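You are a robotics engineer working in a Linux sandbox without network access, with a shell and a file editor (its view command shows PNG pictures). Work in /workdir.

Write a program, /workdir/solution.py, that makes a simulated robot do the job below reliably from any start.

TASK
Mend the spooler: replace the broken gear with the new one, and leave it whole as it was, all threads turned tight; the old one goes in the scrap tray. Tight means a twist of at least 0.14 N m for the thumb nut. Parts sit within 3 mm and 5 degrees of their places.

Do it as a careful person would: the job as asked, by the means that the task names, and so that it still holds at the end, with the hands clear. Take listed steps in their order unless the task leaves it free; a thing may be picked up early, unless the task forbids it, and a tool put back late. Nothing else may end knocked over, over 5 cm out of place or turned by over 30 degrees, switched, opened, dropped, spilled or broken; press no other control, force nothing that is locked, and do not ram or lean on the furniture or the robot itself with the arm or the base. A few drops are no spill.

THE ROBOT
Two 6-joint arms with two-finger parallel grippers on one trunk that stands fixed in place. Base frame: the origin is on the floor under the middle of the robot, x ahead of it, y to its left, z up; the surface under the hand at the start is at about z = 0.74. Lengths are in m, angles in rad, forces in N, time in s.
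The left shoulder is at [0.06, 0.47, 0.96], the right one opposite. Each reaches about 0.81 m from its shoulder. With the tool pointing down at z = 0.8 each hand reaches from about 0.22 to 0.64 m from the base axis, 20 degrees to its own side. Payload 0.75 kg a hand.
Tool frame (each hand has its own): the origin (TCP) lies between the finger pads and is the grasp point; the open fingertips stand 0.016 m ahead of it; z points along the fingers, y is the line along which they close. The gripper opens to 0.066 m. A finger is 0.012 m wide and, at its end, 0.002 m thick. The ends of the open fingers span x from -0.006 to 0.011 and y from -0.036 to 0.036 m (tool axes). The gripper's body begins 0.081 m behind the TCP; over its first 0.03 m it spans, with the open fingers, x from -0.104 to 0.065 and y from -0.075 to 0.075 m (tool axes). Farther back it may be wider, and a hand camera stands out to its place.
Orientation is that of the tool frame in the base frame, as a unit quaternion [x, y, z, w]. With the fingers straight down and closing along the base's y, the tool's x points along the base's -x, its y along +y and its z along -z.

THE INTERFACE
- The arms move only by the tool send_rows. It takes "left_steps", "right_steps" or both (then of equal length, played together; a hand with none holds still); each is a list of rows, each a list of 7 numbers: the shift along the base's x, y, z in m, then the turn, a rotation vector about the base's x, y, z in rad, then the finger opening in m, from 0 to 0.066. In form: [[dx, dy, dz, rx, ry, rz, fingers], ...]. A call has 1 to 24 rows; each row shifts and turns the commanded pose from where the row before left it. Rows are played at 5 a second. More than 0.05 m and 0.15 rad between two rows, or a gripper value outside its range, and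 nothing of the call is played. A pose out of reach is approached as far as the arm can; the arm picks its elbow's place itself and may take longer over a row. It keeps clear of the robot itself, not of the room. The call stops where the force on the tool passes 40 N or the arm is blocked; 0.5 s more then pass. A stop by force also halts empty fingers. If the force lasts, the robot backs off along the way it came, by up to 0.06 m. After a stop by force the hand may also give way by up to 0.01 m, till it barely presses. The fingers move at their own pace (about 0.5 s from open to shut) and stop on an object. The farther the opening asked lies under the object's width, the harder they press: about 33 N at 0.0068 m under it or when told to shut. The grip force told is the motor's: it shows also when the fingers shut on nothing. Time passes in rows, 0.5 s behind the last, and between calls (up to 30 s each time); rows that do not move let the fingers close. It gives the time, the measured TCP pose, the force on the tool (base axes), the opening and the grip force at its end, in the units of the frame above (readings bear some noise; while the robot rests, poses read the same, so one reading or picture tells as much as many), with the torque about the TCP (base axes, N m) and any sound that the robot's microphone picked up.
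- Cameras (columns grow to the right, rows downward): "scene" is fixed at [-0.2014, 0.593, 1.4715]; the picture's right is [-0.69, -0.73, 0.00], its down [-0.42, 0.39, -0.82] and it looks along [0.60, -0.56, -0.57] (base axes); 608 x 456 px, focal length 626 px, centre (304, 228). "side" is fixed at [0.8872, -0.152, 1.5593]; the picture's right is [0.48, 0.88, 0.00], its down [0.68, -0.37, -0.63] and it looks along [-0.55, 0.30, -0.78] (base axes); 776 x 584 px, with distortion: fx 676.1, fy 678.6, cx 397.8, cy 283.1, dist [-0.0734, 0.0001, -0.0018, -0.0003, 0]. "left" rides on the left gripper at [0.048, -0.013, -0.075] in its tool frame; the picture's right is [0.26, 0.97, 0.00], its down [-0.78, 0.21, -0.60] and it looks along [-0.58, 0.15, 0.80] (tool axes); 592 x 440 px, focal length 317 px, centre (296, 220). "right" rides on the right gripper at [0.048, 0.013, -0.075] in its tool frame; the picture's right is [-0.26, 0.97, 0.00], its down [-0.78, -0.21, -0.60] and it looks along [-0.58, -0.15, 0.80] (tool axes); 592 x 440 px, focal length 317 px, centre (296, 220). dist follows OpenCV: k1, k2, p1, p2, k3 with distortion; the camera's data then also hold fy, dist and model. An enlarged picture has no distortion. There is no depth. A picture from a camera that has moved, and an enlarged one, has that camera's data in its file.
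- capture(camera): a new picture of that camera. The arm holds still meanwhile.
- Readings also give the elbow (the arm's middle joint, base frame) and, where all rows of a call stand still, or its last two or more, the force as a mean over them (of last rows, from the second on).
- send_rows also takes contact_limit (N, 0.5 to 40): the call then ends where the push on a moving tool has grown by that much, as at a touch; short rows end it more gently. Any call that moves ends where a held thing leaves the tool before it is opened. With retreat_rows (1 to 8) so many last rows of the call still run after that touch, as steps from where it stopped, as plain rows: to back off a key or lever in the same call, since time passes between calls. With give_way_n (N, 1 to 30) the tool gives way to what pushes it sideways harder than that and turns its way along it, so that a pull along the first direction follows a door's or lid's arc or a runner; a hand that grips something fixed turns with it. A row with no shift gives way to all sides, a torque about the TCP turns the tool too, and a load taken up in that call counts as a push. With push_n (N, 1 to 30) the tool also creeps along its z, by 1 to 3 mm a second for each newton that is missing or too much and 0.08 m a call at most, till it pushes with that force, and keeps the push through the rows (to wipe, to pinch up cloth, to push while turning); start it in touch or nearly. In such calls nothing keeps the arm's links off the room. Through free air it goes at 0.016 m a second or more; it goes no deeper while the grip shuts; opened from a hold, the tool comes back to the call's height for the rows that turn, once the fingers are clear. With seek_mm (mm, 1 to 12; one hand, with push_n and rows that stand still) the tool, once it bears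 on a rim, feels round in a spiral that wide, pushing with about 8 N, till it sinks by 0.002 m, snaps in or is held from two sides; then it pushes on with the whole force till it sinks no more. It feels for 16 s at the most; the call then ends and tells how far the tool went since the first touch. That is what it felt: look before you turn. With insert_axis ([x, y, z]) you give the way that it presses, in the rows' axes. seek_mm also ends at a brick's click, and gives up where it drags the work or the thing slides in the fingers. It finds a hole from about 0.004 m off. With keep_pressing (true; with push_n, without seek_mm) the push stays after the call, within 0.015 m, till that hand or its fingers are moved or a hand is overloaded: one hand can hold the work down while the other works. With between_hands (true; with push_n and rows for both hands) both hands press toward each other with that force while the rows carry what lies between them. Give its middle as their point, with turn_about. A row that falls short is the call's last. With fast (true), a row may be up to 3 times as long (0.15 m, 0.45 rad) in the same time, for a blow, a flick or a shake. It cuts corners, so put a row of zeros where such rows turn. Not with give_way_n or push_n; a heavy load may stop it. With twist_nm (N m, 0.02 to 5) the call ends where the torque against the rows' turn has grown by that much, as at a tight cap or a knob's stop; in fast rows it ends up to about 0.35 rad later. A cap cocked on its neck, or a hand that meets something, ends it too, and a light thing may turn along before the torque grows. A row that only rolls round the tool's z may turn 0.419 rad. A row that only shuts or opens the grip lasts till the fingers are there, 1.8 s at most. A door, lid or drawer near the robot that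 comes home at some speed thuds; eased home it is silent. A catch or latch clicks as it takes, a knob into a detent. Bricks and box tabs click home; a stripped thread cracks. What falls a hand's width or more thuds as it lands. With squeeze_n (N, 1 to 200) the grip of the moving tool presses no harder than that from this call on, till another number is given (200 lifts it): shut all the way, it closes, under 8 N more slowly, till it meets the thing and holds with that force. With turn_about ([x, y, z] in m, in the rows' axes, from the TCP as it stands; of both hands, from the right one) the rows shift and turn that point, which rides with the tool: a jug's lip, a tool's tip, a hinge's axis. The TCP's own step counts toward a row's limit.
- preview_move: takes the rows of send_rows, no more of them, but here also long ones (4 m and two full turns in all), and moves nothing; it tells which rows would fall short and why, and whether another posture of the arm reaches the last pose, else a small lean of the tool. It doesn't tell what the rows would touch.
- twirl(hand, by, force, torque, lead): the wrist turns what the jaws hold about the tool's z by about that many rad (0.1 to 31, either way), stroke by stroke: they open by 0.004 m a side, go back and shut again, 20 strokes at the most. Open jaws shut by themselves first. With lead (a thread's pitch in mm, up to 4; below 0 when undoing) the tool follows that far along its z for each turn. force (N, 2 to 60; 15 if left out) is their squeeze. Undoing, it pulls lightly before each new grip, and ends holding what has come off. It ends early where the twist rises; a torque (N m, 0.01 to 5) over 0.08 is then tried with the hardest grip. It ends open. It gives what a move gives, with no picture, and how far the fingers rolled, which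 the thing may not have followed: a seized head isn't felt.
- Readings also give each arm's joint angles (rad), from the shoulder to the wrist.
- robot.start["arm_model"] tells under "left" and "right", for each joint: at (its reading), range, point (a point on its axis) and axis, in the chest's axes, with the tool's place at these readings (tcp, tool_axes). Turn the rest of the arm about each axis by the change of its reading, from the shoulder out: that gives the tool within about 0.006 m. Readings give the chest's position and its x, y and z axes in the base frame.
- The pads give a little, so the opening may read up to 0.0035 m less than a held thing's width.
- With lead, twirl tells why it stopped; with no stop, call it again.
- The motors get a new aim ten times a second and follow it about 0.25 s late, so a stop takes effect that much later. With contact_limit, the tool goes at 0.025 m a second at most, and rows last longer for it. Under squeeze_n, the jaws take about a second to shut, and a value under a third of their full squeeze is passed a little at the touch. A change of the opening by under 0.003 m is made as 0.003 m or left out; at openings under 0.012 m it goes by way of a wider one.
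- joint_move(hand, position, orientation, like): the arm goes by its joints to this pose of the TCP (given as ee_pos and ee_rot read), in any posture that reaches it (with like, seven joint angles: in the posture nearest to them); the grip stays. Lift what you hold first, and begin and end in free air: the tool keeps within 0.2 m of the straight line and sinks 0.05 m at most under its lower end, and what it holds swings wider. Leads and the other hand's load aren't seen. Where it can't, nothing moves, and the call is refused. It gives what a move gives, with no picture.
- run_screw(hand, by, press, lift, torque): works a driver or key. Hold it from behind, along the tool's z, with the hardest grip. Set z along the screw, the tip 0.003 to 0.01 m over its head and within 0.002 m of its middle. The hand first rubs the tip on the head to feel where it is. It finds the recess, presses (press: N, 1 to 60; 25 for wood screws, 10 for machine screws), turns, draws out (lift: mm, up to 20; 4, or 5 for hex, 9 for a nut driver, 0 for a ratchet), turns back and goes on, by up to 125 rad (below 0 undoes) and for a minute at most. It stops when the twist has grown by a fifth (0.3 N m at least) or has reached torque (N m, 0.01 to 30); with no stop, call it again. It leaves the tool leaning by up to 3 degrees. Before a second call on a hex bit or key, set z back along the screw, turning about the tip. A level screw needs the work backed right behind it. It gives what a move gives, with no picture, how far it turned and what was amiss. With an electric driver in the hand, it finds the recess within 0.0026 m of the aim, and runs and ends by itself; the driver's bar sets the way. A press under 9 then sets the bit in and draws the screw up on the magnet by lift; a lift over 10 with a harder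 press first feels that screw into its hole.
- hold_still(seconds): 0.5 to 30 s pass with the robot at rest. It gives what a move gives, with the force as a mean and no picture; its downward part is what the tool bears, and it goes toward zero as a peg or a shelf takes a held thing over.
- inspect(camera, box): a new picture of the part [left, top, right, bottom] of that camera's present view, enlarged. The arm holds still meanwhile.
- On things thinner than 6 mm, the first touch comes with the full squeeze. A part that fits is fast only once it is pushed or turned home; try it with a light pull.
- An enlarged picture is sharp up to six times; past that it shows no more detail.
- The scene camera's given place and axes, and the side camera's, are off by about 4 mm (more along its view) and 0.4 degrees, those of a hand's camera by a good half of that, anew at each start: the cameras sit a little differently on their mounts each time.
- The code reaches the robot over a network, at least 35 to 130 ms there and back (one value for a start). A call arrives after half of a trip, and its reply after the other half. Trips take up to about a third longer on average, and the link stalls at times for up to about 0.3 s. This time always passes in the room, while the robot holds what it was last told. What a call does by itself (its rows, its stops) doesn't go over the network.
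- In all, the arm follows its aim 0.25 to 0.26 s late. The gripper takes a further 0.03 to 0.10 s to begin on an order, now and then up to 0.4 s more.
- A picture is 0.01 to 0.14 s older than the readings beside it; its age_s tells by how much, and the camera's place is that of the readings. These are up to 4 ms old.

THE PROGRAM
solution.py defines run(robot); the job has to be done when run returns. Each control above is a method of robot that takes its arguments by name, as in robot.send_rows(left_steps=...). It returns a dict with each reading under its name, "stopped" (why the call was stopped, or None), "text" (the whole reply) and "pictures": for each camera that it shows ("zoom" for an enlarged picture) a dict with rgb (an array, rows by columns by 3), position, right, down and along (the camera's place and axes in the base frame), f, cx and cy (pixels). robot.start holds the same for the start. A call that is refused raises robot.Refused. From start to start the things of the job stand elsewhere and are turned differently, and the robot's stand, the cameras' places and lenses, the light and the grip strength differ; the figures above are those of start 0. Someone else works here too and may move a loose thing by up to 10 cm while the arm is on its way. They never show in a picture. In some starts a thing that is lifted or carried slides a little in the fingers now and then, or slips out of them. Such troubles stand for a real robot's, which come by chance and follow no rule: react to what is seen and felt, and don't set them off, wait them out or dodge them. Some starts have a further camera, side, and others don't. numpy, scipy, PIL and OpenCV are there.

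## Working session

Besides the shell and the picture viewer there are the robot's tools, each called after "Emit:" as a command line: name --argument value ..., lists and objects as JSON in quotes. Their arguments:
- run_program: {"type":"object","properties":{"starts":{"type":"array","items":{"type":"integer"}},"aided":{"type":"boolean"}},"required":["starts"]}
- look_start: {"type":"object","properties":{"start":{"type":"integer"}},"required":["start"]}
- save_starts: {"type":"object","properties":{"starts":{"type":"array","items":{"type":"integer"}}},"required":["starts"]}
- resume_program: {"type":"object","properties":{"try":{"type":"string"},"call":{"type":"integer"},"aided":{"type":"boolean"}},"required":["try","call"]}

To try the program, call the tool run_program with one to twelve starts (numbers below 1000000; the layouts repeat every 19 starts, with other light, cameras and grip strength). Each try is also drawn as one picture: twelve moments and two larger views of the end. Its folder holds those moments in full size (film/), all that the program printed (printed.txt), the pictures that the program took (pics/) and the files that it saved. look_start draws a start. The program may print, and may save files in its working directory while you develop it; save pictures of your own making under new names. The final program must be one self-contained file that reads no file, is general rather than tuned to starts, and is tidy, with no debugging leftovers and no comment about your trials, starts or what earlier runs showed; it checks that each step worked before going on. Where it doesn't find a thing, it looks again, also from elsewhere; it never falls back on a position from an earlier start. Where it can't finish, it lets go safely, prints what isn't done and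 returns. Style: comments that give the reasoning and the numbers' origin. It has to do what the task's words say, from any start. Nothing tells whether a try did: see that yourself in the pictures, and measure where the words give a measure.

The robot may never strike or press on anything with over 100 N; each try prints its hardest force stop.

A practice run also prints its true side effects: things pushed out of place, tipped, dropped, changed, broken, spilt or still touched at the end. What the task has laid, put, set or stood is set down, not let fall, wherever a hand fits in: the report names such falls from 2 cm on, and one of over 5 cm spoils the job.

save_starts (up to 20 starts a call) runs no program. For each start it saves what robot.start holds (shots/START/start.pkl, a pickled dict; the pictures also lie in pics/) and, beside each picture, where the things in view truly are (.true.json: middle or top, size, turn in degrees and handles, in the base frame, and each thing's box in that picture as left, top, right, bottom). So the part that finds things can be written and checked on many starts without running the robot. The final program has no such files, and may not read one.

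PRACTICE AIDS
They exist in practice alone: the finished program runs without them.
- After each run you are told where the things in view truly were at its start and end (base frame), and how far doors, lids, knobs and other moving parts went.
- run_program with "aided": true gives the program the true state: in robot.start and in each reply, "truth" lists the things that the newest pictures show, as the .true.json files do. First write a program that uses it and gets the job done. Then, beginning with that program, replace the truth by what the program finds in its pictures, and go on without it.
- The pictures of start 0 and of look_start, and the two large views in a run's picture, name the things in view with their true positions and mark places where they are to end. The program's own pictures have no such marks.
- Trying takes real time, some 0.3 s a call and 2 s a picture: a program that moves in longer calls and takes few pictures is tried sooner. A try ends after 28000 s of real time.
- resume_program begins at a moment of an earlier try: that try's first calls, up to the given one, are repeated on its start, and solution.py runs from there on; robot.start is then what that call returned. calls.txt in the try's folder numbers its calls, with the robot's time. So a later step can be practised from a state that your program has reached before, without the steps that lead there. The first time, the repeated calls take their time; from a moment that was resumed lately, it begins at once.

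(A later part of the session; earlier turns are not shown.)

```bash
cd /workdir; cat > /tmp/lay.py <<'E'
import json,glob,pickle
for s in range(19):
    th={}
    for f in glob.glob(f'shots/{s}/pics/*.true.json'):
        for t in json.load(open(f))['things']:
            if 'centre' in t: th[t['name']]=t
    st=pickle.load(open(f'shots/{s}/start.pkl','rb'))
    g=lambda n:(th[n]['centre'][:2],th[n]['yaw']) if n in th else None
    print(s,'nut',g('thumb nut'),'new',g('new gear'),'tray',g('scrap tray'),'leaf',g('leaflet'),'L',st['left_ee_pos'],'R',st['right_ee_pos'], st['chest position'], list(st['pictures']), [k for k in th if k not in ('broken gear','crank gear','gear cover','leaflet','new gear','scrap tray','spindle gear','spooler crank','thumb nut','winding cone')])
E
python3 /tmp/lay.py
python3 -c "
from PIL import Image
for cam,n in (('scene','a'),('side','b')):
  ims=[Image.open(f'shots/{s}/pics/000_{cam}.png') for s in range(19)]
  W=Image.new('RGB',(5*400,4*300))
  for i,im in enumerate(ims): W.paste(im.resize((400,300)),((i%5)*400,(i//5)*300))
  W.save(f'/tmp/m_{cam}.png')
"
```

```text
0 nut ([0.42, 0.064], -90.0) new ([0.271, 0.041], -126.0) tray ([0.524, 0.312], -99.0) leaf ([0.599, -0.033], -81.0) L [0.4534, 0.3266, 1.0117] R [0.3514, -0.0312, 0.9792] [-0.0, 0.0001, 0.9602] ['scene', 'right', 'left', 'side'] []
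1 nut ([0.47, 0.064], -90.0) new ([0.314, -0.072], -19.0) tray ([0.338, 0.305], -51.0) leaf ([0.64, 0.083], -84.0) L [0.3436, 0.2383, 1.0881] R [0.2766, -0.0821, 1.0688] [-0.0001, -0.0001, 0.9599] ['scene', 'right', 'left', 'side'] []
2 nut ([0.42, -0.036], -90.0) new ([0.339, 0.035], 98.0) tray ([0.282, 0.221], -103.0) leaf ([0.633, 0.076], -86.0) L [0.3733, 0.1867, 1.0209] R [0.3345, -0.1103, 0.981] [-0.0001, 0.0, 0.96] ['scene', 'right', 'left', 'side'] []
3 nut ([0.52, -0.086], -90.0) new ([0.393, -0.105], 82.0) tray ([0.398, 0.185], -80.0) leaf None L [0.3298, 0.1258, 1.0286] R [0.3106, -0.1678, 1.0756] [0.0, 0.0001, 0.9601] ['scene', 'right', 'left', 'side'] []
4 nut ([0.42, -0.036], -90.0) new ([0.415, -0.209], -175.0) tray ([0.462, 0.225], -114.0) leaf ([0.652, -0.013], -89.0) L [0.3337, 0.1139, 1.0412] R [0.3291, -0.1265, 1.023] [-0.0001, -0.0002, 0.96] ['scene', 'right', 'left', 'side'] []
5 nut ([0.42, 0.014], -90.0) new ([0.347, -0.024], -100.0) tray ([0.339, 0.252], -91.0) leaf ([0.608, 0.134], -91.0) L [0.3586, 0.2142, 1.0427] R [0.3316, -0.1173, 1.0373] [-0.0001, 0.0, 0.9599] ['scene', 'right', 'left', 'side'] []
6 nut ([0.37, 0.064], -90.0) new ([0.277, -0.091], 0.0) tray ([0.331, 0.347], -97.0) leaf ([0.527, 0.128], -89.0) L [0.3352, 0.2501, 1.0886] R [0.3452, -0.0668, 0.9794] [0.0001, 0.0001, 0.9598] ['scene', 'right', 'left', 'side'] []
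7 nut ([0.42, 0.014], -90.0) new ([0.289, -0.001], -92.0) tray ([0.378, 0.29], -83.0) leaf ([0.588, -0.015], -90.0) L [0.3392, 0.2436, 1.0539] R [0.339, -0.0948, 0.9805] [-0.0001, 0.0, 0.96] ['scene', 'right', 'left', 'side'] []
8 nut ([0.37, 0.064], -90.0) new ([0.225, 0.051], -61.0) tray ([0.244, 0.302], -66.0) leaf ([0.589, 0.182], -92.0) L [0.3827, 0.3064, 1.0803] R [0.3951, -0.4694, 1.0352] [-0.0, 0.0, 0.96] ['scene', 'right', 'left', 'side'] []
9 nut ([0.52, -0.086], -90.0) new ([0.44, -0.296], -16.0) tray ([0.455, 0.178], -124.0) leaf ([0.7, -0.052], -85.0) L [0.3301, 0.1246, 0.9811] R [0.3128, -0.1636, 1.099] [0.0001, -0.0001, 0.96] ['scene', 'right', 'left', 'side'] []
10 nut ([0.47, -0.036], -90.0) new ([0.359, -0.131], -136.0) tray ([0.467, 0.183], -118.0) leaf ([0.668, -0.026], -90.0) L [0.3717, 0.1892, 1.0196] R [0.3079, -0.1736, 1.0602] [0.0002, -0.0001, 0.9601] ['scene', 'right', 'left', 'side'] []
11 nut ([0.37, 0.064], -90.0) new ([0.303, -0.101], -148.0) tray ([0.416, 0.377], -101.0) leaf ([0.576, 0.069], -96.0) L [0.3757, 0.344, 1.0172] R [0.2869, -0.0287, 1.0394] [0.0002, -0.0001, 0.9599] ['scene', 'right', 'left', 'side'] []
12 nut ([0.37, -0.086], -90.0) new ([0.22, -0.327], 75.0) tray ([0.389, 0.226], -74.0) leaf ([0.554, -0.12], -92.0) L [0.3477, 0.0515, 0.98] R [0.3231, -0.2658, 1.1116] [0.0, 0.0001, 0.9599] ['scene', 'right', 'left', 'side'] []
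13 nut ([0.47, 0.064], -90.0) new ([0.552, 0.023], 58.0) tray ([0.374, 0.324], -65.0) leaf None L [0.3297, 0.2557, 1.0704] R [0.2832, -0.0561, 1.0624] [-0.0001, -0.0001, 0.9598] ['scene', 'right', 'left', 'side'] []
14 nut ([0.47, 0.064], -90.0) new ([0.351, 0.066], 50.0) tray ([0.362, 0.265], -83.0) leaf ([0.657, 0.011], -91.0) L [0.3512, 0.2257, 1.0044] R [0.3454, -0.0679, 1.0316] [0.0001, -0.0001, 0.96] ['scene', 'right', 'left', 'side'] []
15 nut ([0.47, 0.114], -90.0) new ([0.304, -0.025], -24.0) tray ([0.417, 0.425], -102.0) leaf ([0.671, 0.249], -93.0) L [0.3812, 0.3697, 1.0258] R [0.2883, -0.0047, 1.0507] [-0.0, 0.0001, 0.9599] ['scene', 'right', 'left', 'side'] []
16 nut ([0.37, 0.014], -90.0) new ([0.393, 0.178], 102.0) tray ([0.232, 0.193], -109.0) leaf ([0.603, 0.028], -87.0) L [0.4463, 0.3631, 1.0488] R [0.3954, -0.4704, 1.0348] [-0.0001, 0.0, 0.96] ['scene', 'right', 'left', 'side'] []
17 nut ([0.37, 0.114], -90.0) new ([0.305, 0.01], -148.0) tray ([0.304, 0.416], -93.0) leaf ([0.56, 0.179], -102.0) L [0.4245, 0.4041, 1.0111] R [0.288, 0.0127, 0.9789] [-0.0001, 0.0001, 0.9599] ['scene', 'right', 'left', 'side'] []
18 nut ([0.47, 0.064], -90.0) new ([0.524, -0.13], -133.0) tray ([0.505, 0.278], -110.0) leaf None L [0.304, 0.1811, 1.1082] R [0.3344, -0.1113, 1.0421] [0.0001, -0.0, 0.96] ['scene', 'right', 'left', 'side'] []
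```

View /tmp/m_scene.png

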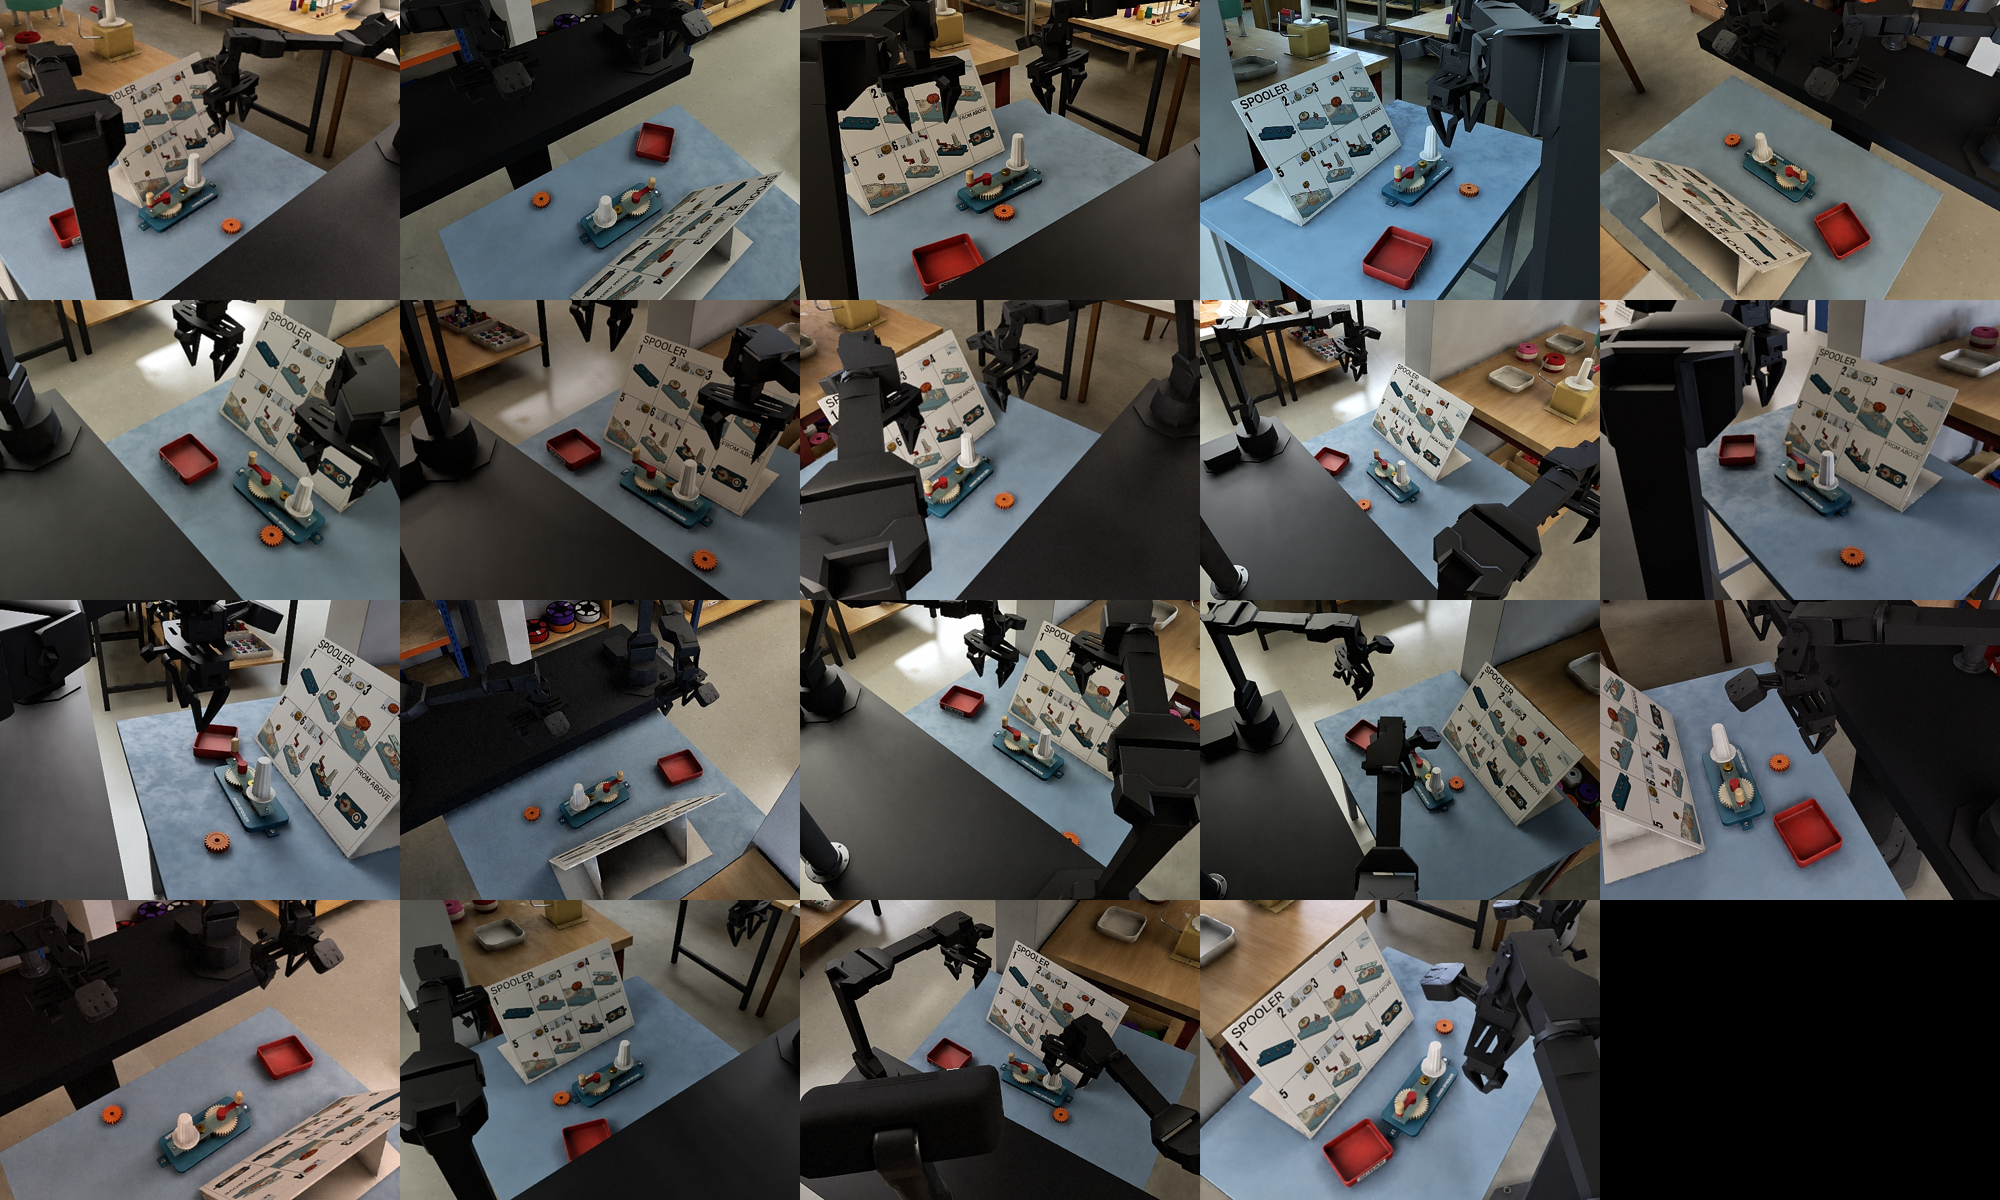

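```bash
cd /workdir; cat > solution.py <<'E'
import numpy as np
def run(robot):
    for box in ([40,80,330,340],[40,100,185,230],[160,90,305,220],[50,210,195,340],[170,180,315,310],[260,200,420,350]):
        r=robot.inspect(camera='scene',box=box)
        print(r['text'])
        print({k:(v if k!='rgb' else v.shape) for k,v in r['pictures']['zoom'].items()})
E
```

```text
(no output)
```

Emit:
run_program --starts '[3]'

```text
start 3: the program ran to its end; ended at 1 s after 6 calls; force stops 0; side effects: none; picture: runs/002_start3/film.png
truly, at the start (base frame, m): crank gear middle [0.52, -0.028, 0.773], turned -90.0 degrees; spindle gear middle [0.52, -0.124, 0.773], turned -90.0 degrees; new gear middle [0.393, -0.105, 0.746], turned 82.0 degrees; gear cover middle [0.52, -0.068, 0.773], turned -90.0 degrees; thumb nut middle [0.52, -0.086, 0.782], turned -90.0 degrees; spooler crank middle [0.52, -0.005, 0.805], turned -90.0 degrees; winding cone middle [0.52, -0.124, 0.826], turned -90.0 degrees; broken gear middle [0.52, -0.086, 0.762], turned -82.0 degrees; scrap tray top [0.398, 0.185, 0.744], turned -80.0 degrees; scrap tray middle [0.398, 0.185, 0.755], turned -80.0 degrees
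truly, at the end (base frame, m): crank gear middle [0.52, -0.028, 0.773], turned -90.0 degrees; spindle gear middle [0.52, -0.124, 0.773], turned -90.0 degrees; new gear middle [0.393, -0.105, 0.746], turned 82.0 degrees; gear cover middle [0.52, -0.068, 0.773], turned -90.0 degrees; thumb nut middle [0.52, -0.086, 0.782], turned -90.0 degrees; spooler crank middle [0.52, -0.005, 0.805], turned -90.0 degrees; winding cone middle [0.52, -0.124, 0.826], turned -90.0 degrees; broken gear middle [0.52, -0.086, 0.762], turned -82.0 degrees; scrap tray top [0.398, 0.185, 0.744], turned -80.0 degrees; scrap tray middle [0.398, 0.185, 0.755], turned -80.0 degrees
1.75 times; it has an f, cx and cy of its own
{'position': array([0.0732, 0.6315, 1.3142]), 'right': array([-0.8066, -0.5911,  0.    ]), 'down': array([-0.2999,  0.4092, -0.8617]), 'along': array([ 0.5094, -0.6951, -0.5074]), 'f': 1030.9, 'cx': 512.7, 'cy': 259.6, 'age_s': 0.061, 'rgb': (456, 608, 3)}
3.51 times; it has an f, cx and cy of its own
{'position': array([0.0732, 0.6315, 1.3142]), 'right': array([-0.8066, -0.5911,  0.    ]), 'down': array([-0.2999,  0.4092, -0.8617]), 'along': array([ 0.5094, -0.6951, -0.5074]), 'f': 2061.9, 'cx': 975.7, 'cy': 449.0, 'age_s': 0.038, 'rgb': (456, 608, 3)}
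3.51 times; it has an f, cx and cy of its own
{'position': array([0.0732, 0.6315, 1.3142]), 'right': array([-0.8066, -0.5911,  0.    ]), 'down': array([-0.2999,  0.4092, -0.8617]), 'along': array([ 0.5094, -0.6951, -0.5074]), 'f': 2061.9, 'cx': 554.8, 'cy': 484.1, 'age_s': 0.081, 'rgb': (456, 608, 3)}
3.51 times; it has an f, cx and cy of its own
{'position': array([0.0732, 0.6315, 1.3142]), 'right': array([-0.8066, -0.5911,  0.    ]), 'down': array([-0.2999,  0.4092, -0.8617]), 'along': array([ 0.5094, -0.6951, -0.5074]), 'f': 2061.9, 'cx': 940.6, 'cy': 63.1, 'age_s': 0.058, 'rgb': (456, 608, 3)}
3.51 times; it has an f, cx and cy of its own
{'position': array([0.0732, 0.6315, 1.3142]), 'right': array([-0.8066, -0.5911,  0.    ]), 'down': array([-0.2999,  0.4092, -0.8617]), 'along': array([ 0.5094, -0.6951, -0.5074]), 'f': 2061.9, 'cx': 519.7, 'cy': 168.4, 'age_s': 0.092, 'rgb': (456, 608, 3)}
3.04 times; it has an f, cx and cy of its own
{'position': array([0.0732, 0.6315, 1.3142]), 'right': array([-0.8066, -0.5911,  0.    ]), 'down': array([-0.2999,  0.4092, -0.8617]), 'along': array([ 0.5094, -0.6951, -0.5074]), 'f': 1786.9, 'cx': 194.6, 'cy': 85.1, 'age_s': 0.069, 'rgb': (456, 608, 3)}
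```

```bash
cd /workdir; ls -R runs/002_start3 | head -40; cat runs/002_start3/calls.txt; python3 -c "
from PIL import Image
import glob
fs=sorted(glob.glob('runs/002_start3/pics/*zoom*.png'))
W=Image.new('RGB',(3*608,2*456))
for i,f in enumerate(fs): W.paste(Image.open(f),((i%3)*608,(i//3)*456))
W.save('/tmp/a.png')"
```

```text
runs/002_start3:
calls.txt
film
film.png
pics
printed.txt
solution.py

runs/002_start3/film:
00_0s.png
01_0s.png
02_0s.png
03_0s.png
04_0s.png
05_0s.png
06_1s.png
07_1s.png
08_1s.png
09_1s.png
10_1s.png
11_1s.png

runs/002_start3/pics:
000_left.json
000_left.png
000_right.json
000_right.png
000_scene.json
000_scene.png
000_side.json
000_side.png
001_zoom.json
001_zoom.png
002_zoom.json
002_zoom.png
003_zoom.json
003_zoom.png
004_zoom.json
004_zoom.png
005_zoom.json
1 0.1 s inspect
2 0.2 s inspect
3 0.3 s inspect
4 0.4 s inspect
5 0.5 s inspect
6 0.6 s inspect
```

View /tmp/a.png

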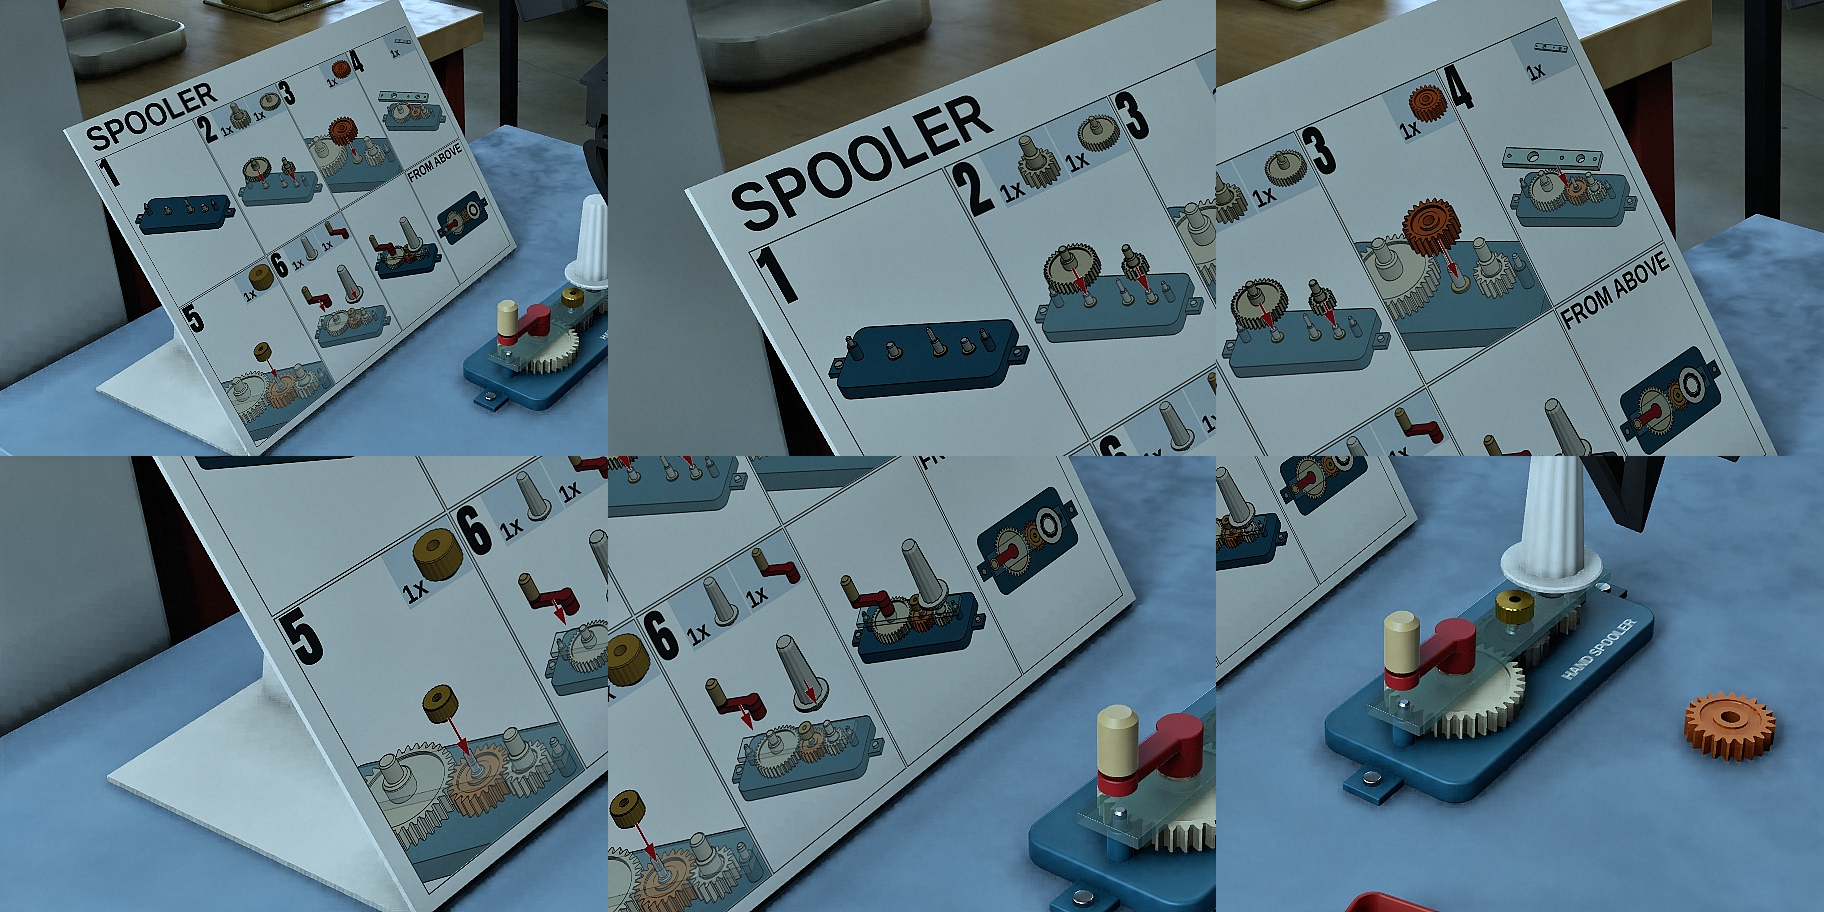

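```bash
cd /workdir; mkdir -p dev; cat > dev/kin.py <<'E'
import numpy as np
from scipy.spatial.transform import Rotation as Rot
def fk(m,q):
    p=np.array(m['tcp'],float); R=np.array(m['tool_axes'],float).T
    for i in range(6,-1,-1):
        a=np.array(m['axis'][i],float)
        if not a.any(): continue
        r=Rot.from_rotvec(a/np.linalg.norm(a)*(q[i]-m['at'][i])).as_matrix()
        o=np.array(m['point'][i])
        p=o+r@(p-o); R=r@R
    return p,R
E
python3 - <<'E'
import pickle,sys,numpy as np
sys.path.insert(0,'dev')
from kin import *
np.set_printoptions(precision=4,suppress=True)
for s in (0,3,8,16):
  st=pickle.load(open(f'shots/{s}/start.pkl','rb'))
  for h in ('left','right'):
    m=st['arm_model'][h]; P=np.array(m['point'])
    print(s,h,P[1],np.linalg.norm(P[3]-P[1]),np.linalg.norm(P[5]-P[3]),np.linalg.norm(np.array(m['tcp'])-P[5]), m['at'])
    print(fk(m,[0,0,0,0,0,0,0]))
  print({c:(p['f'],p['rgb'].shape) for c,p in st['pictures'].items()})
for s in range(19):
  st=pickle.load(open(f'shots/{s}/start.pkl','rb'))
  o=[]
  for h in ('left','right'):
    p=st['pictures'][h]; R=Rot.from_quat(st[h+'_ee_rot']).as_matrix()
    o+=[R.T@(p['position']-st[h+'_ee_pos']),R.T@p['along'],p['f'],p['rgb'].shape]
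  print(s,*o)
E
```

```text
0 left [0.06 0.47 0.  ] 0.30580075212464736 0.3000050832902669 0.19982227103103395 [0.34889, 0.21694, 0.0, 1.44897, 0.00175, 1.49103, 0.34645]
(array([0.1193, 0.47  , 0.7998]), array([[ 1.    ,  0.0007, -0.0008],
       [-0.0007,  1.    , -0.    ],
       [ 0.0008,  0.0001,  1.    ]]))
0 right [ 0.06 -0.47  0.  ] 0.30582449215195306 0.2999862330174503 0.19972964226674014 [0.98437, 0.65904, 0.0, 0.85085, 0.0007, 1.64951, 0.98]
(array([ 0.1194, -0.4699,  0.7997]), array([[ 1.    , -0.0008, -0.0008],
       [ 0.0008,  1.    ,  0.    ],
       [ 0.0008,  0.    ,  1.0001]]))
{'scene': (626.4, (456, 608, 3)), 'right': (317.3, (440, 592, 3)), 'left': (317.3, (440, 592, 3)), 'side': (676.1, (584, 776, 3))}
3 left [0.06 0.47 0.  ] 0.3058923666912922 0.3000461464508418 0.19972596225829028 [0.90617, 0.28135, 0.0, 1.30097, -0.00017, 1.57551, 0.90286]
(array([0.1196, 0.47  , 0.7998]), array([[ 1.    ,  0.0008, -0.0008],
       [-0.0008,  1.    , -0.    ],
       [ 0.0008,  0.    ,  1.    ]]))
3 right [ 0.06 -0.47  0.  ] 0.30587490907231996 0.3000690920438158 0.19972115561452172 [0.8772, 0.12479, 0.0, 1.36205, 0.00244, 1.66906, 0.87214]
(array([ 0.1195, -0.47  ,  0.7998]), array([[ 1.    , -0.0006, -0.0008],
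       [ 0.0006,  1.    , -0.    ],
       [ 0.0007, -0.    ,  1.    ]]))
{'scene': (587.8, (456, 608, 3)), 'right': (317.3, (440, 592, 3)), 'left': (317.3, (440, 592, 3)), 'side': (742.1, (584, 776, 3))}
8 left [0.06 0.47 0.  ] 0.3058603929900045 0.3000362144808522 0.1997199539355044 [0.46862, 0.01955, 0.0, 1.48021, 0.00122, 1.65632, 0.46635]
(array([0.1194, 0.47  , 0.7998]), array([[ 1.    ,  0.0009, -0.0009],
       [-0.0009,  1.    , -0.0001],
       [ 0.0009,  0.    ,  1.    ]]))
8 right [ 0.06 -0.47  0.  ] 0.305874255209555 0.2999485955959787 0.19972428495303218 [0.00279, -0.06615, 0.0, 1.73172, -0.00175, 1.49191, 0.00122]
(array([ 0.1195, -0.47  ,  0.7997]), array([[ 1.    , -0.0007, -0.0008],
       [ 0.0008,  1.    , -0.    ],
       [ 0.0008,  0.    ,  1.    ]]))
{'scene': (500.8, (456, 608, 3)), 'right': (317.3, (440, 592, 3)), 'left': (317.3, (440, 592, 3)), 'side': (742.1, (584, 776, 3))}
16 left [0.06 0.47 0.  ] 0.3058369173268656 0.3000186827515913 0.19972265770312592 [0.27088, 0.1494, 0.0, 1.4193, -0.0014, 1.58825, 0.26826]
(array([0.1194, 0.4701, 0.7997]), array([[ 1.    ,  0.0007, -0.0008],
       [-0.0007,  1.    ,  0.    ],
       [ 0.0008, -0.0001,  1.    ]]))
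16 right [ 0.06 -0.47  0.  ] 0.3059001961424674 0.29997614905188713 0.19982262134202924 [-0.0007, -0.06545, 0.0, 1.73206, -0.00087, 1.49034, -0.00227]
(array([ 0.1195, -0.47  ,  0.7998]), array([[ 1.    , -0.0008, -0.0008],
       [ 0.0008,  1.    ,  0.    ],
       [ 0.0008,  0.    ,  1.    ]]))
{'scene': (562.7, (456, 608, 3)), 'right': (317.3, (440, 592, 3)), 'left': (317.3, (440, 592, 3)), 'side': (656.0, (584, 776, 3))}
0 [ 0.0476 -0.0127 -0.0745] [-0.5765  0.1533  0.8025] 317.3 (440, 592, 3) [ 0.0476  0.0125 -0.076 ] [-0.5768 -0.1527  0.8025] 317.3 (440, 592, 3)
1 [ 0.0476 -0.0122 -0.0749] [-0.5766  0.1536  0.8025] 317.3 (440, 592, 3) [ 0.0479  0.0126 -0.0757] [-0.5781 -0.153   0.8016] 317.3 (440, 592, 3)
2 [ 0.0474 -0.0128 -0.0741] [-0.5772  0.1532  0.802 ] 317.3 (440, 592, 3) [ 0.0475  0.0128 -0.0758] [-0.576 -0.153  0.803] 317.3 (440, 592, 3)
3 [ 0.0474 -0.013  -0.0743] [-0.576   0.1524  0.8031] 317.3 (440, 592, 3) [ 0.0476  0.0127 -0.0759] [-0.5763 -0.1551  0.8024] 317.3 (440, 592, 3)
4 [ 0.0474 -0.0131 -0.0745] [-0.576   0.153   0.8029] 317.3 (440, 592, 3) [ 0.0478  0.0127 -0.0756] [-0.5764 -0.1537  0.8027] 317.3 (440, 592, 3)
5 [ 0.0478 -0.0123 -0.0744] [-0.5772  0.1515  0.8023] 317.3 (440, 592, 3) [ 0.0476  0.0126 -0.0758] [-0.5776 -0.1547  0.8015] 317.3 (440, 592, 3)
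6 [ 0.0475 -0.013  -0.0743] [-0.5761  0.1525  0.803 ] 317.3 (440, 592, 3) [ 0.0475  0.0127 -0.0758] [-0.5752 -0.1538  0.8035] 317.3 (440, 592, 3)
7 [ 0.0477 -0.0123 -0.0744] [-0.5776  0.1552  0.8014] 317.3 (440, 592, 3) [ 0.0476  0.0126 -0.0756] [-0.5766 -0.1515  0.8028] 317.3 (440, 592, 3)
8 [ 0.0473 -0.0129 -0.0744] [-0.5775  0.1528  0.8021] 317.3 (440, 592, 3) [ 0.0479  0.0126 -0.0756] [-0.5785 -0.1528  0.8013] 317.3 (440, 592, 3)
9 [ 0.0477 -0.0125 -0.0742] [-0.5759  0.1545  0.8028] 317.3 (440, 592, 3) [ 0.0477  0.0124 -0.0757] [-0.5752 -0.1519  0.8038] 317.3 (440, 592, 3)
10 [ 0.0476 -0.0129 -0.0744] [-0.5773  0.1543  0.8018] 317.3 (440, 592, 3) [ 0.0478  0.0127 -0.0757] [-0.5775 -0.1526  0.802 ] 317.3 (440, 592, 3)
11 [ 0.048  -0.0122 -0.0744] [-0.5763  0.152   0.803 ] 317.3 (440, 592, 3) [ 0.0475  0.0125 -0.0759] [-0.576  -0.1522  0.8032] 317.3 (440, 592, 3)
12 [ 0.0473 -0.0125 -0.0742] [-0.5747  0.1544  0.8037] 317.3 (440, 592, 3) [ 0.0482  0.0126 -0.0757] [-0.5765 -0.1514  0.803 ] 317.3 (440, 592, 3)
13 [ 0.0471 -0.0126 -0.0741] [-0.5787  0.1533  0.801 ] 317.3 (440, 592, 3) [ 0.0479  0.0125 -0.0761] [-0.5797 -0.1523  0.8005] 317.3 (440, 592, 3)
14 [ 0.0474 -0.0132 -0.0743] [-0.578   0.155   0.8012] 317.3 (440, 592, 3) [ 0.0475  0.0128 -0.0759] [-0.5771 -0.1508  0.8027] 317.3 (440, 592, 3)
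15 [ 0.0475 -0.0128 -0.0746] [-0.5762  0.1518  0.8031] 317.3 (440, 592, 3) [ 0.0478  0.0125 -0.0756] [-0.5763 -0.1532  0.8028] 317.3 (440, 592, 3)
16 [ 0.0483 -0.0125 -0.0741] [-0.5774  0.1524  0.8021] 317.3 (440, 592, 3) [ 0.0478  0.0124 -0.0756] [-0.5766 -0.1512  0.803 ] 317.3 (440, 592, 3)
17 [ 0.0478 -0.0124 -0.0742] [-0.5756  0.1549  0.8029] 317.3 (440, 592, 3) [ 0.0479  0.0127 -0.0759] [-0.5763 -0.1522  0.8029] 317.3 (440, 592, 3)
18 [ 0.0474 -0.0122 -0.0743] [-0.5763  0.1524  0.8029] 317.3 (440, 592, 3) [ 0.0476  0.0126 -0.0758] [-0.5772 -0.1534  0.8021] 317.3 (440, 592, 3)
```

```bash
cd /workdir; cat > solution.py <<'E'
import numpy as np, time, os, sys
from scipy.spatial.transform import Rotation as Rot
np.set_printoptions(precision=4,suppress=True,linewidth=200)
def run(robot):
    print(os.getcwd(), sys.version, [m for m in dir(robot) if not m.startswith('_')])
    r=robot.start
    print(r.get('truth'))
    def show(tag,r):
        print(tag,r['time_s'],r['left_ee_pos'],np.degrees((Rot.from_quat(r['left_ee_rot'])*Rot.from_quat([0,1,0,0]).inv()).as_rotvec()),r['left_ft_force'],r['left_wrist_torque'],r['left_grip_width'],r['stopped'],list(r['pictures']))
    show('s',r)
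    Z=[0,0,0,0,0,0,0.066]
    r=robot.send_rows(left_steps=[Z]); show('z',r); print(r['text']); print(r.keys())
    r=robot.send_rows(left_steps=[Z]); show('z',r)
    r=robot.send_rows(right_steps=[[0,-0.03,0.005,0,0,0,0.066]]*8); show('r',r)
    r=robot.send_rows(left_steps=[[-0.01,-0.026,-0.008,0,0,0,0.066]]*10); show('m',r)
    r=robot.send_rows(left_steps=[Z]); show('z',r)
    r=robot.send_rows(left_steps=[Z]*4); show('z',r)
    for k in range(3):
        for sg in (1,-1):
            for i in range(8):
                d=list(Z); d[k]=0.001*sg
                r=robot.send_rows(left_steps=[d]); show(f'{k} {sg}',r)
    r=robot.capture(camera='left'); print(r['text']); print(r.get('truth'))
    r=robot.inspect(camera='left',box=[150,50,450,275])
    print(robot.preview_move(left_steps=[[0.3,0,0,0,0,0,0.066]])['text'])
E
```

```text
(no output)
```

Emit:
run_program --starts '[0]' --aided true

```text
start 0: the program ran to its end; ended at 45 s after 57 calls; force stops 0; side effects: none; picture: runs/003_start0/film.png
truly, at the start (base frame, m): crank gear middle [0.42, 0.122, 0.773], turned -90.0 degrees; spindle gear middle [0.42, 0.026, 0.773], turned -90.0 degrees; new gear middle [0.271, 0.041, 0.746], turned -126.0 degrees; gear cover middle [0.42, 0.082, 0.773], turned -90.0 degrees; thumb nut middle [0.42, 0.064, 0.782], turned -90.0 degrees; spooler crank middle [0.42, 0.145, 0.805], turned -90.0 degrees; winding cone middle [0.42, 0.026, 0.826], turned -90.0 degrees; broken gear middle [0.42, 0.064, 0.762], turned -82.0 degrees; scrap tray top [0.524, 0.312, 0.744], turned -99.0 degrees; scrap tray middle [0.524, 0.312, 0.755], turned -99.0 degrees; leaflet middle [0.599, -0.033, 0.873], turned -81.0 degrees
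truly, at the end (base frame, m): crank gear middle [0.42, 0.122, 0.773], turned -90.0 degrees; spindle gear middle [0.42, 0.026, 0.773], turned -90.0 degrees; new gear middle [0.271, 0.041, 0.746], turned -126.0 degrees; gear cover middle [0.42, 0.082, 0.773], turned -90.0 degrees; thumb nut middle [0.42, 0.064, 0.782], turned -90.0 degrees; spooler crank middle [0.42, 0.145, 0.805], turned -90.0 degrees; winding cone middle [0.42, 0.026, 0.826], turned -90.0 degrees; broken gear middle [0.42, 0.064, 0.762], turned -82.0 degrees; scrap tray top [0.524, 0.312, 0.744], turned -99.0 degrees; leaflet middle [0.599, -0.033, 0.873], turned -81.0 degrees; scrap tray middle [0.524, 0.312, 0.755], turned -99.0 degrees
46] [-0.2, 0.4, -0.3] [0.05, 0.0, 0.04] 0.0661 None []
2 -1 40.4 [0.3528, 0.0689, 0.9356] [ 1.1459  0.5729 -0.1146] [-0.7, 0.0, -0.7] [0.05, 0.05, 0.03] 0.0661 None []
2 -1 41.1 [0.353, 0.0685, 0.9357] [ 1.0313  0.5729 -0.1146] [0.1, 0.1, 0.3] [0.07, 0.06, -0.02] 0.0661 None []
2 -1 41.9 [0.3532, 0.0682, 0.9356] [ 0.9167  0.4584 -0.1146] [-0.9, -0.1, 0.4] [0.07, 0.05, -0.02] 0.0661 None []
2 -1 42.6 [0.3535, 0.0674, 0.9352] [ 0.6875  0.4584 -0.1146] [0.8, -0.5, 0.9] [0.03, 0.06, 0.01] 0.0661 None []
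2 -1 43.4 [0.3536, 0.0671, 0.9351] [ 0.6875  0.3438 -0.1146] [1.1, -0.3, 0.2] [0.03, 0.06, 0.02] 0.0661 None []
2 -1 44.2 [0.3535, 0.0677, 0.9333] [ 0.6875  0.3438 -0.1146] [1.3, -1.4, 0.8] [0.08, 0.04, -0.03] 0.0661 None []
2 -1 44.9 [0.3535, 0.0677, 0.9331] [ 0.6875  0.3438 -0.1146] [0.3, -0.5, 1.1] [0.06, 0.07, 0.01] 0.0661 None []
taken
[{'name': 'crank gear', 'centre': [0.42, 0.122, 0.773], 'size': [0.071, 0.071, 0.034], 'yaw': -90.0, 'tilt': 0, 'foot_top_z': [0.756, 0.79]}, {'name': 'spindle gear', 'centre': [0.42, 0.026, 0.773], 'size': [0.031, 0.031, 0.034], 'yaw': -90.0, 'tilt': 0, 'foot_top_z': [0.756, 0.79]}, {'name': 'new gear', 'centre': [0.271, 0.041, 0.746], 'size': [0.043, 0.043, 0.012], 'yaw': -126.0, 'tilt': 0, 'foot_top_z': [0.74, 0.752]}, {'name': 'gear cover', 'centre': [0.42, 0.082, 0.773], 'size': [0.192, 0.034, 0.006], 'yaw': -90.0, 'tilt': 0, 'foot_top_z': [0.77, 0.776]}, {'name': 'thumb nut', 'centre': [0.42, 0.064, 0.782], 'size': [0.022, 0.022, 0.013], 'yaw': -90.0, 'tilt': 0, 'foot_top_z': [0.776, 0.789]}, {'name': 'spooler crank', 'centre': [0.42, 0.145, 0.805], 'size': [0.068, 0.022, 0.054], 'yaw': -90.0, 'tilt': 0, 'foot_top_z': [0.778, 0.832]}, {'name': 'winding cone', 'centre': [0.42, 0.026, 0.826], 'size': [0.058, 0.058, 0.096], 'yaw': -90.0, 'tilt': 0, 'foot_top_z': [0.778, 0.874]}, {'name': 'broken gear', 'centre': [0.42, 0.064, 0.762], 'size': [0.043, 0.043, 0.012], 'yaw': -82.0, 'tilt': 0, 'foot_top_z': [0.756, 0.768]}, {'name': 'scrap tray', 'top': [0.524, 0.312, 0.744], 'size': [0.112, 0.092], 'yaw': -99.0}, {'name': 'leaflet', 'centre': [0.599, -0.033, 0.873], 'size': [0.42, 0.193, 0.265], 'yaw': -81.0, 'tilt': 0, 'foot_top_z': [0.74, 1.005]}, {'name': 'scrap tray', 'centre': [0.524, 0.312, 0.755], 'size': [0.12, 0.1, 0.03], 'yaw':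 -99.0, 'tilt': 0, 'foot_top_z': [0.74, 0.77]}]
left hand would fall short: row 1 (row 1: the arm is stretched; short by 0.179 m and 0.0 rad; no clear posture reaches the last pose from here)
```

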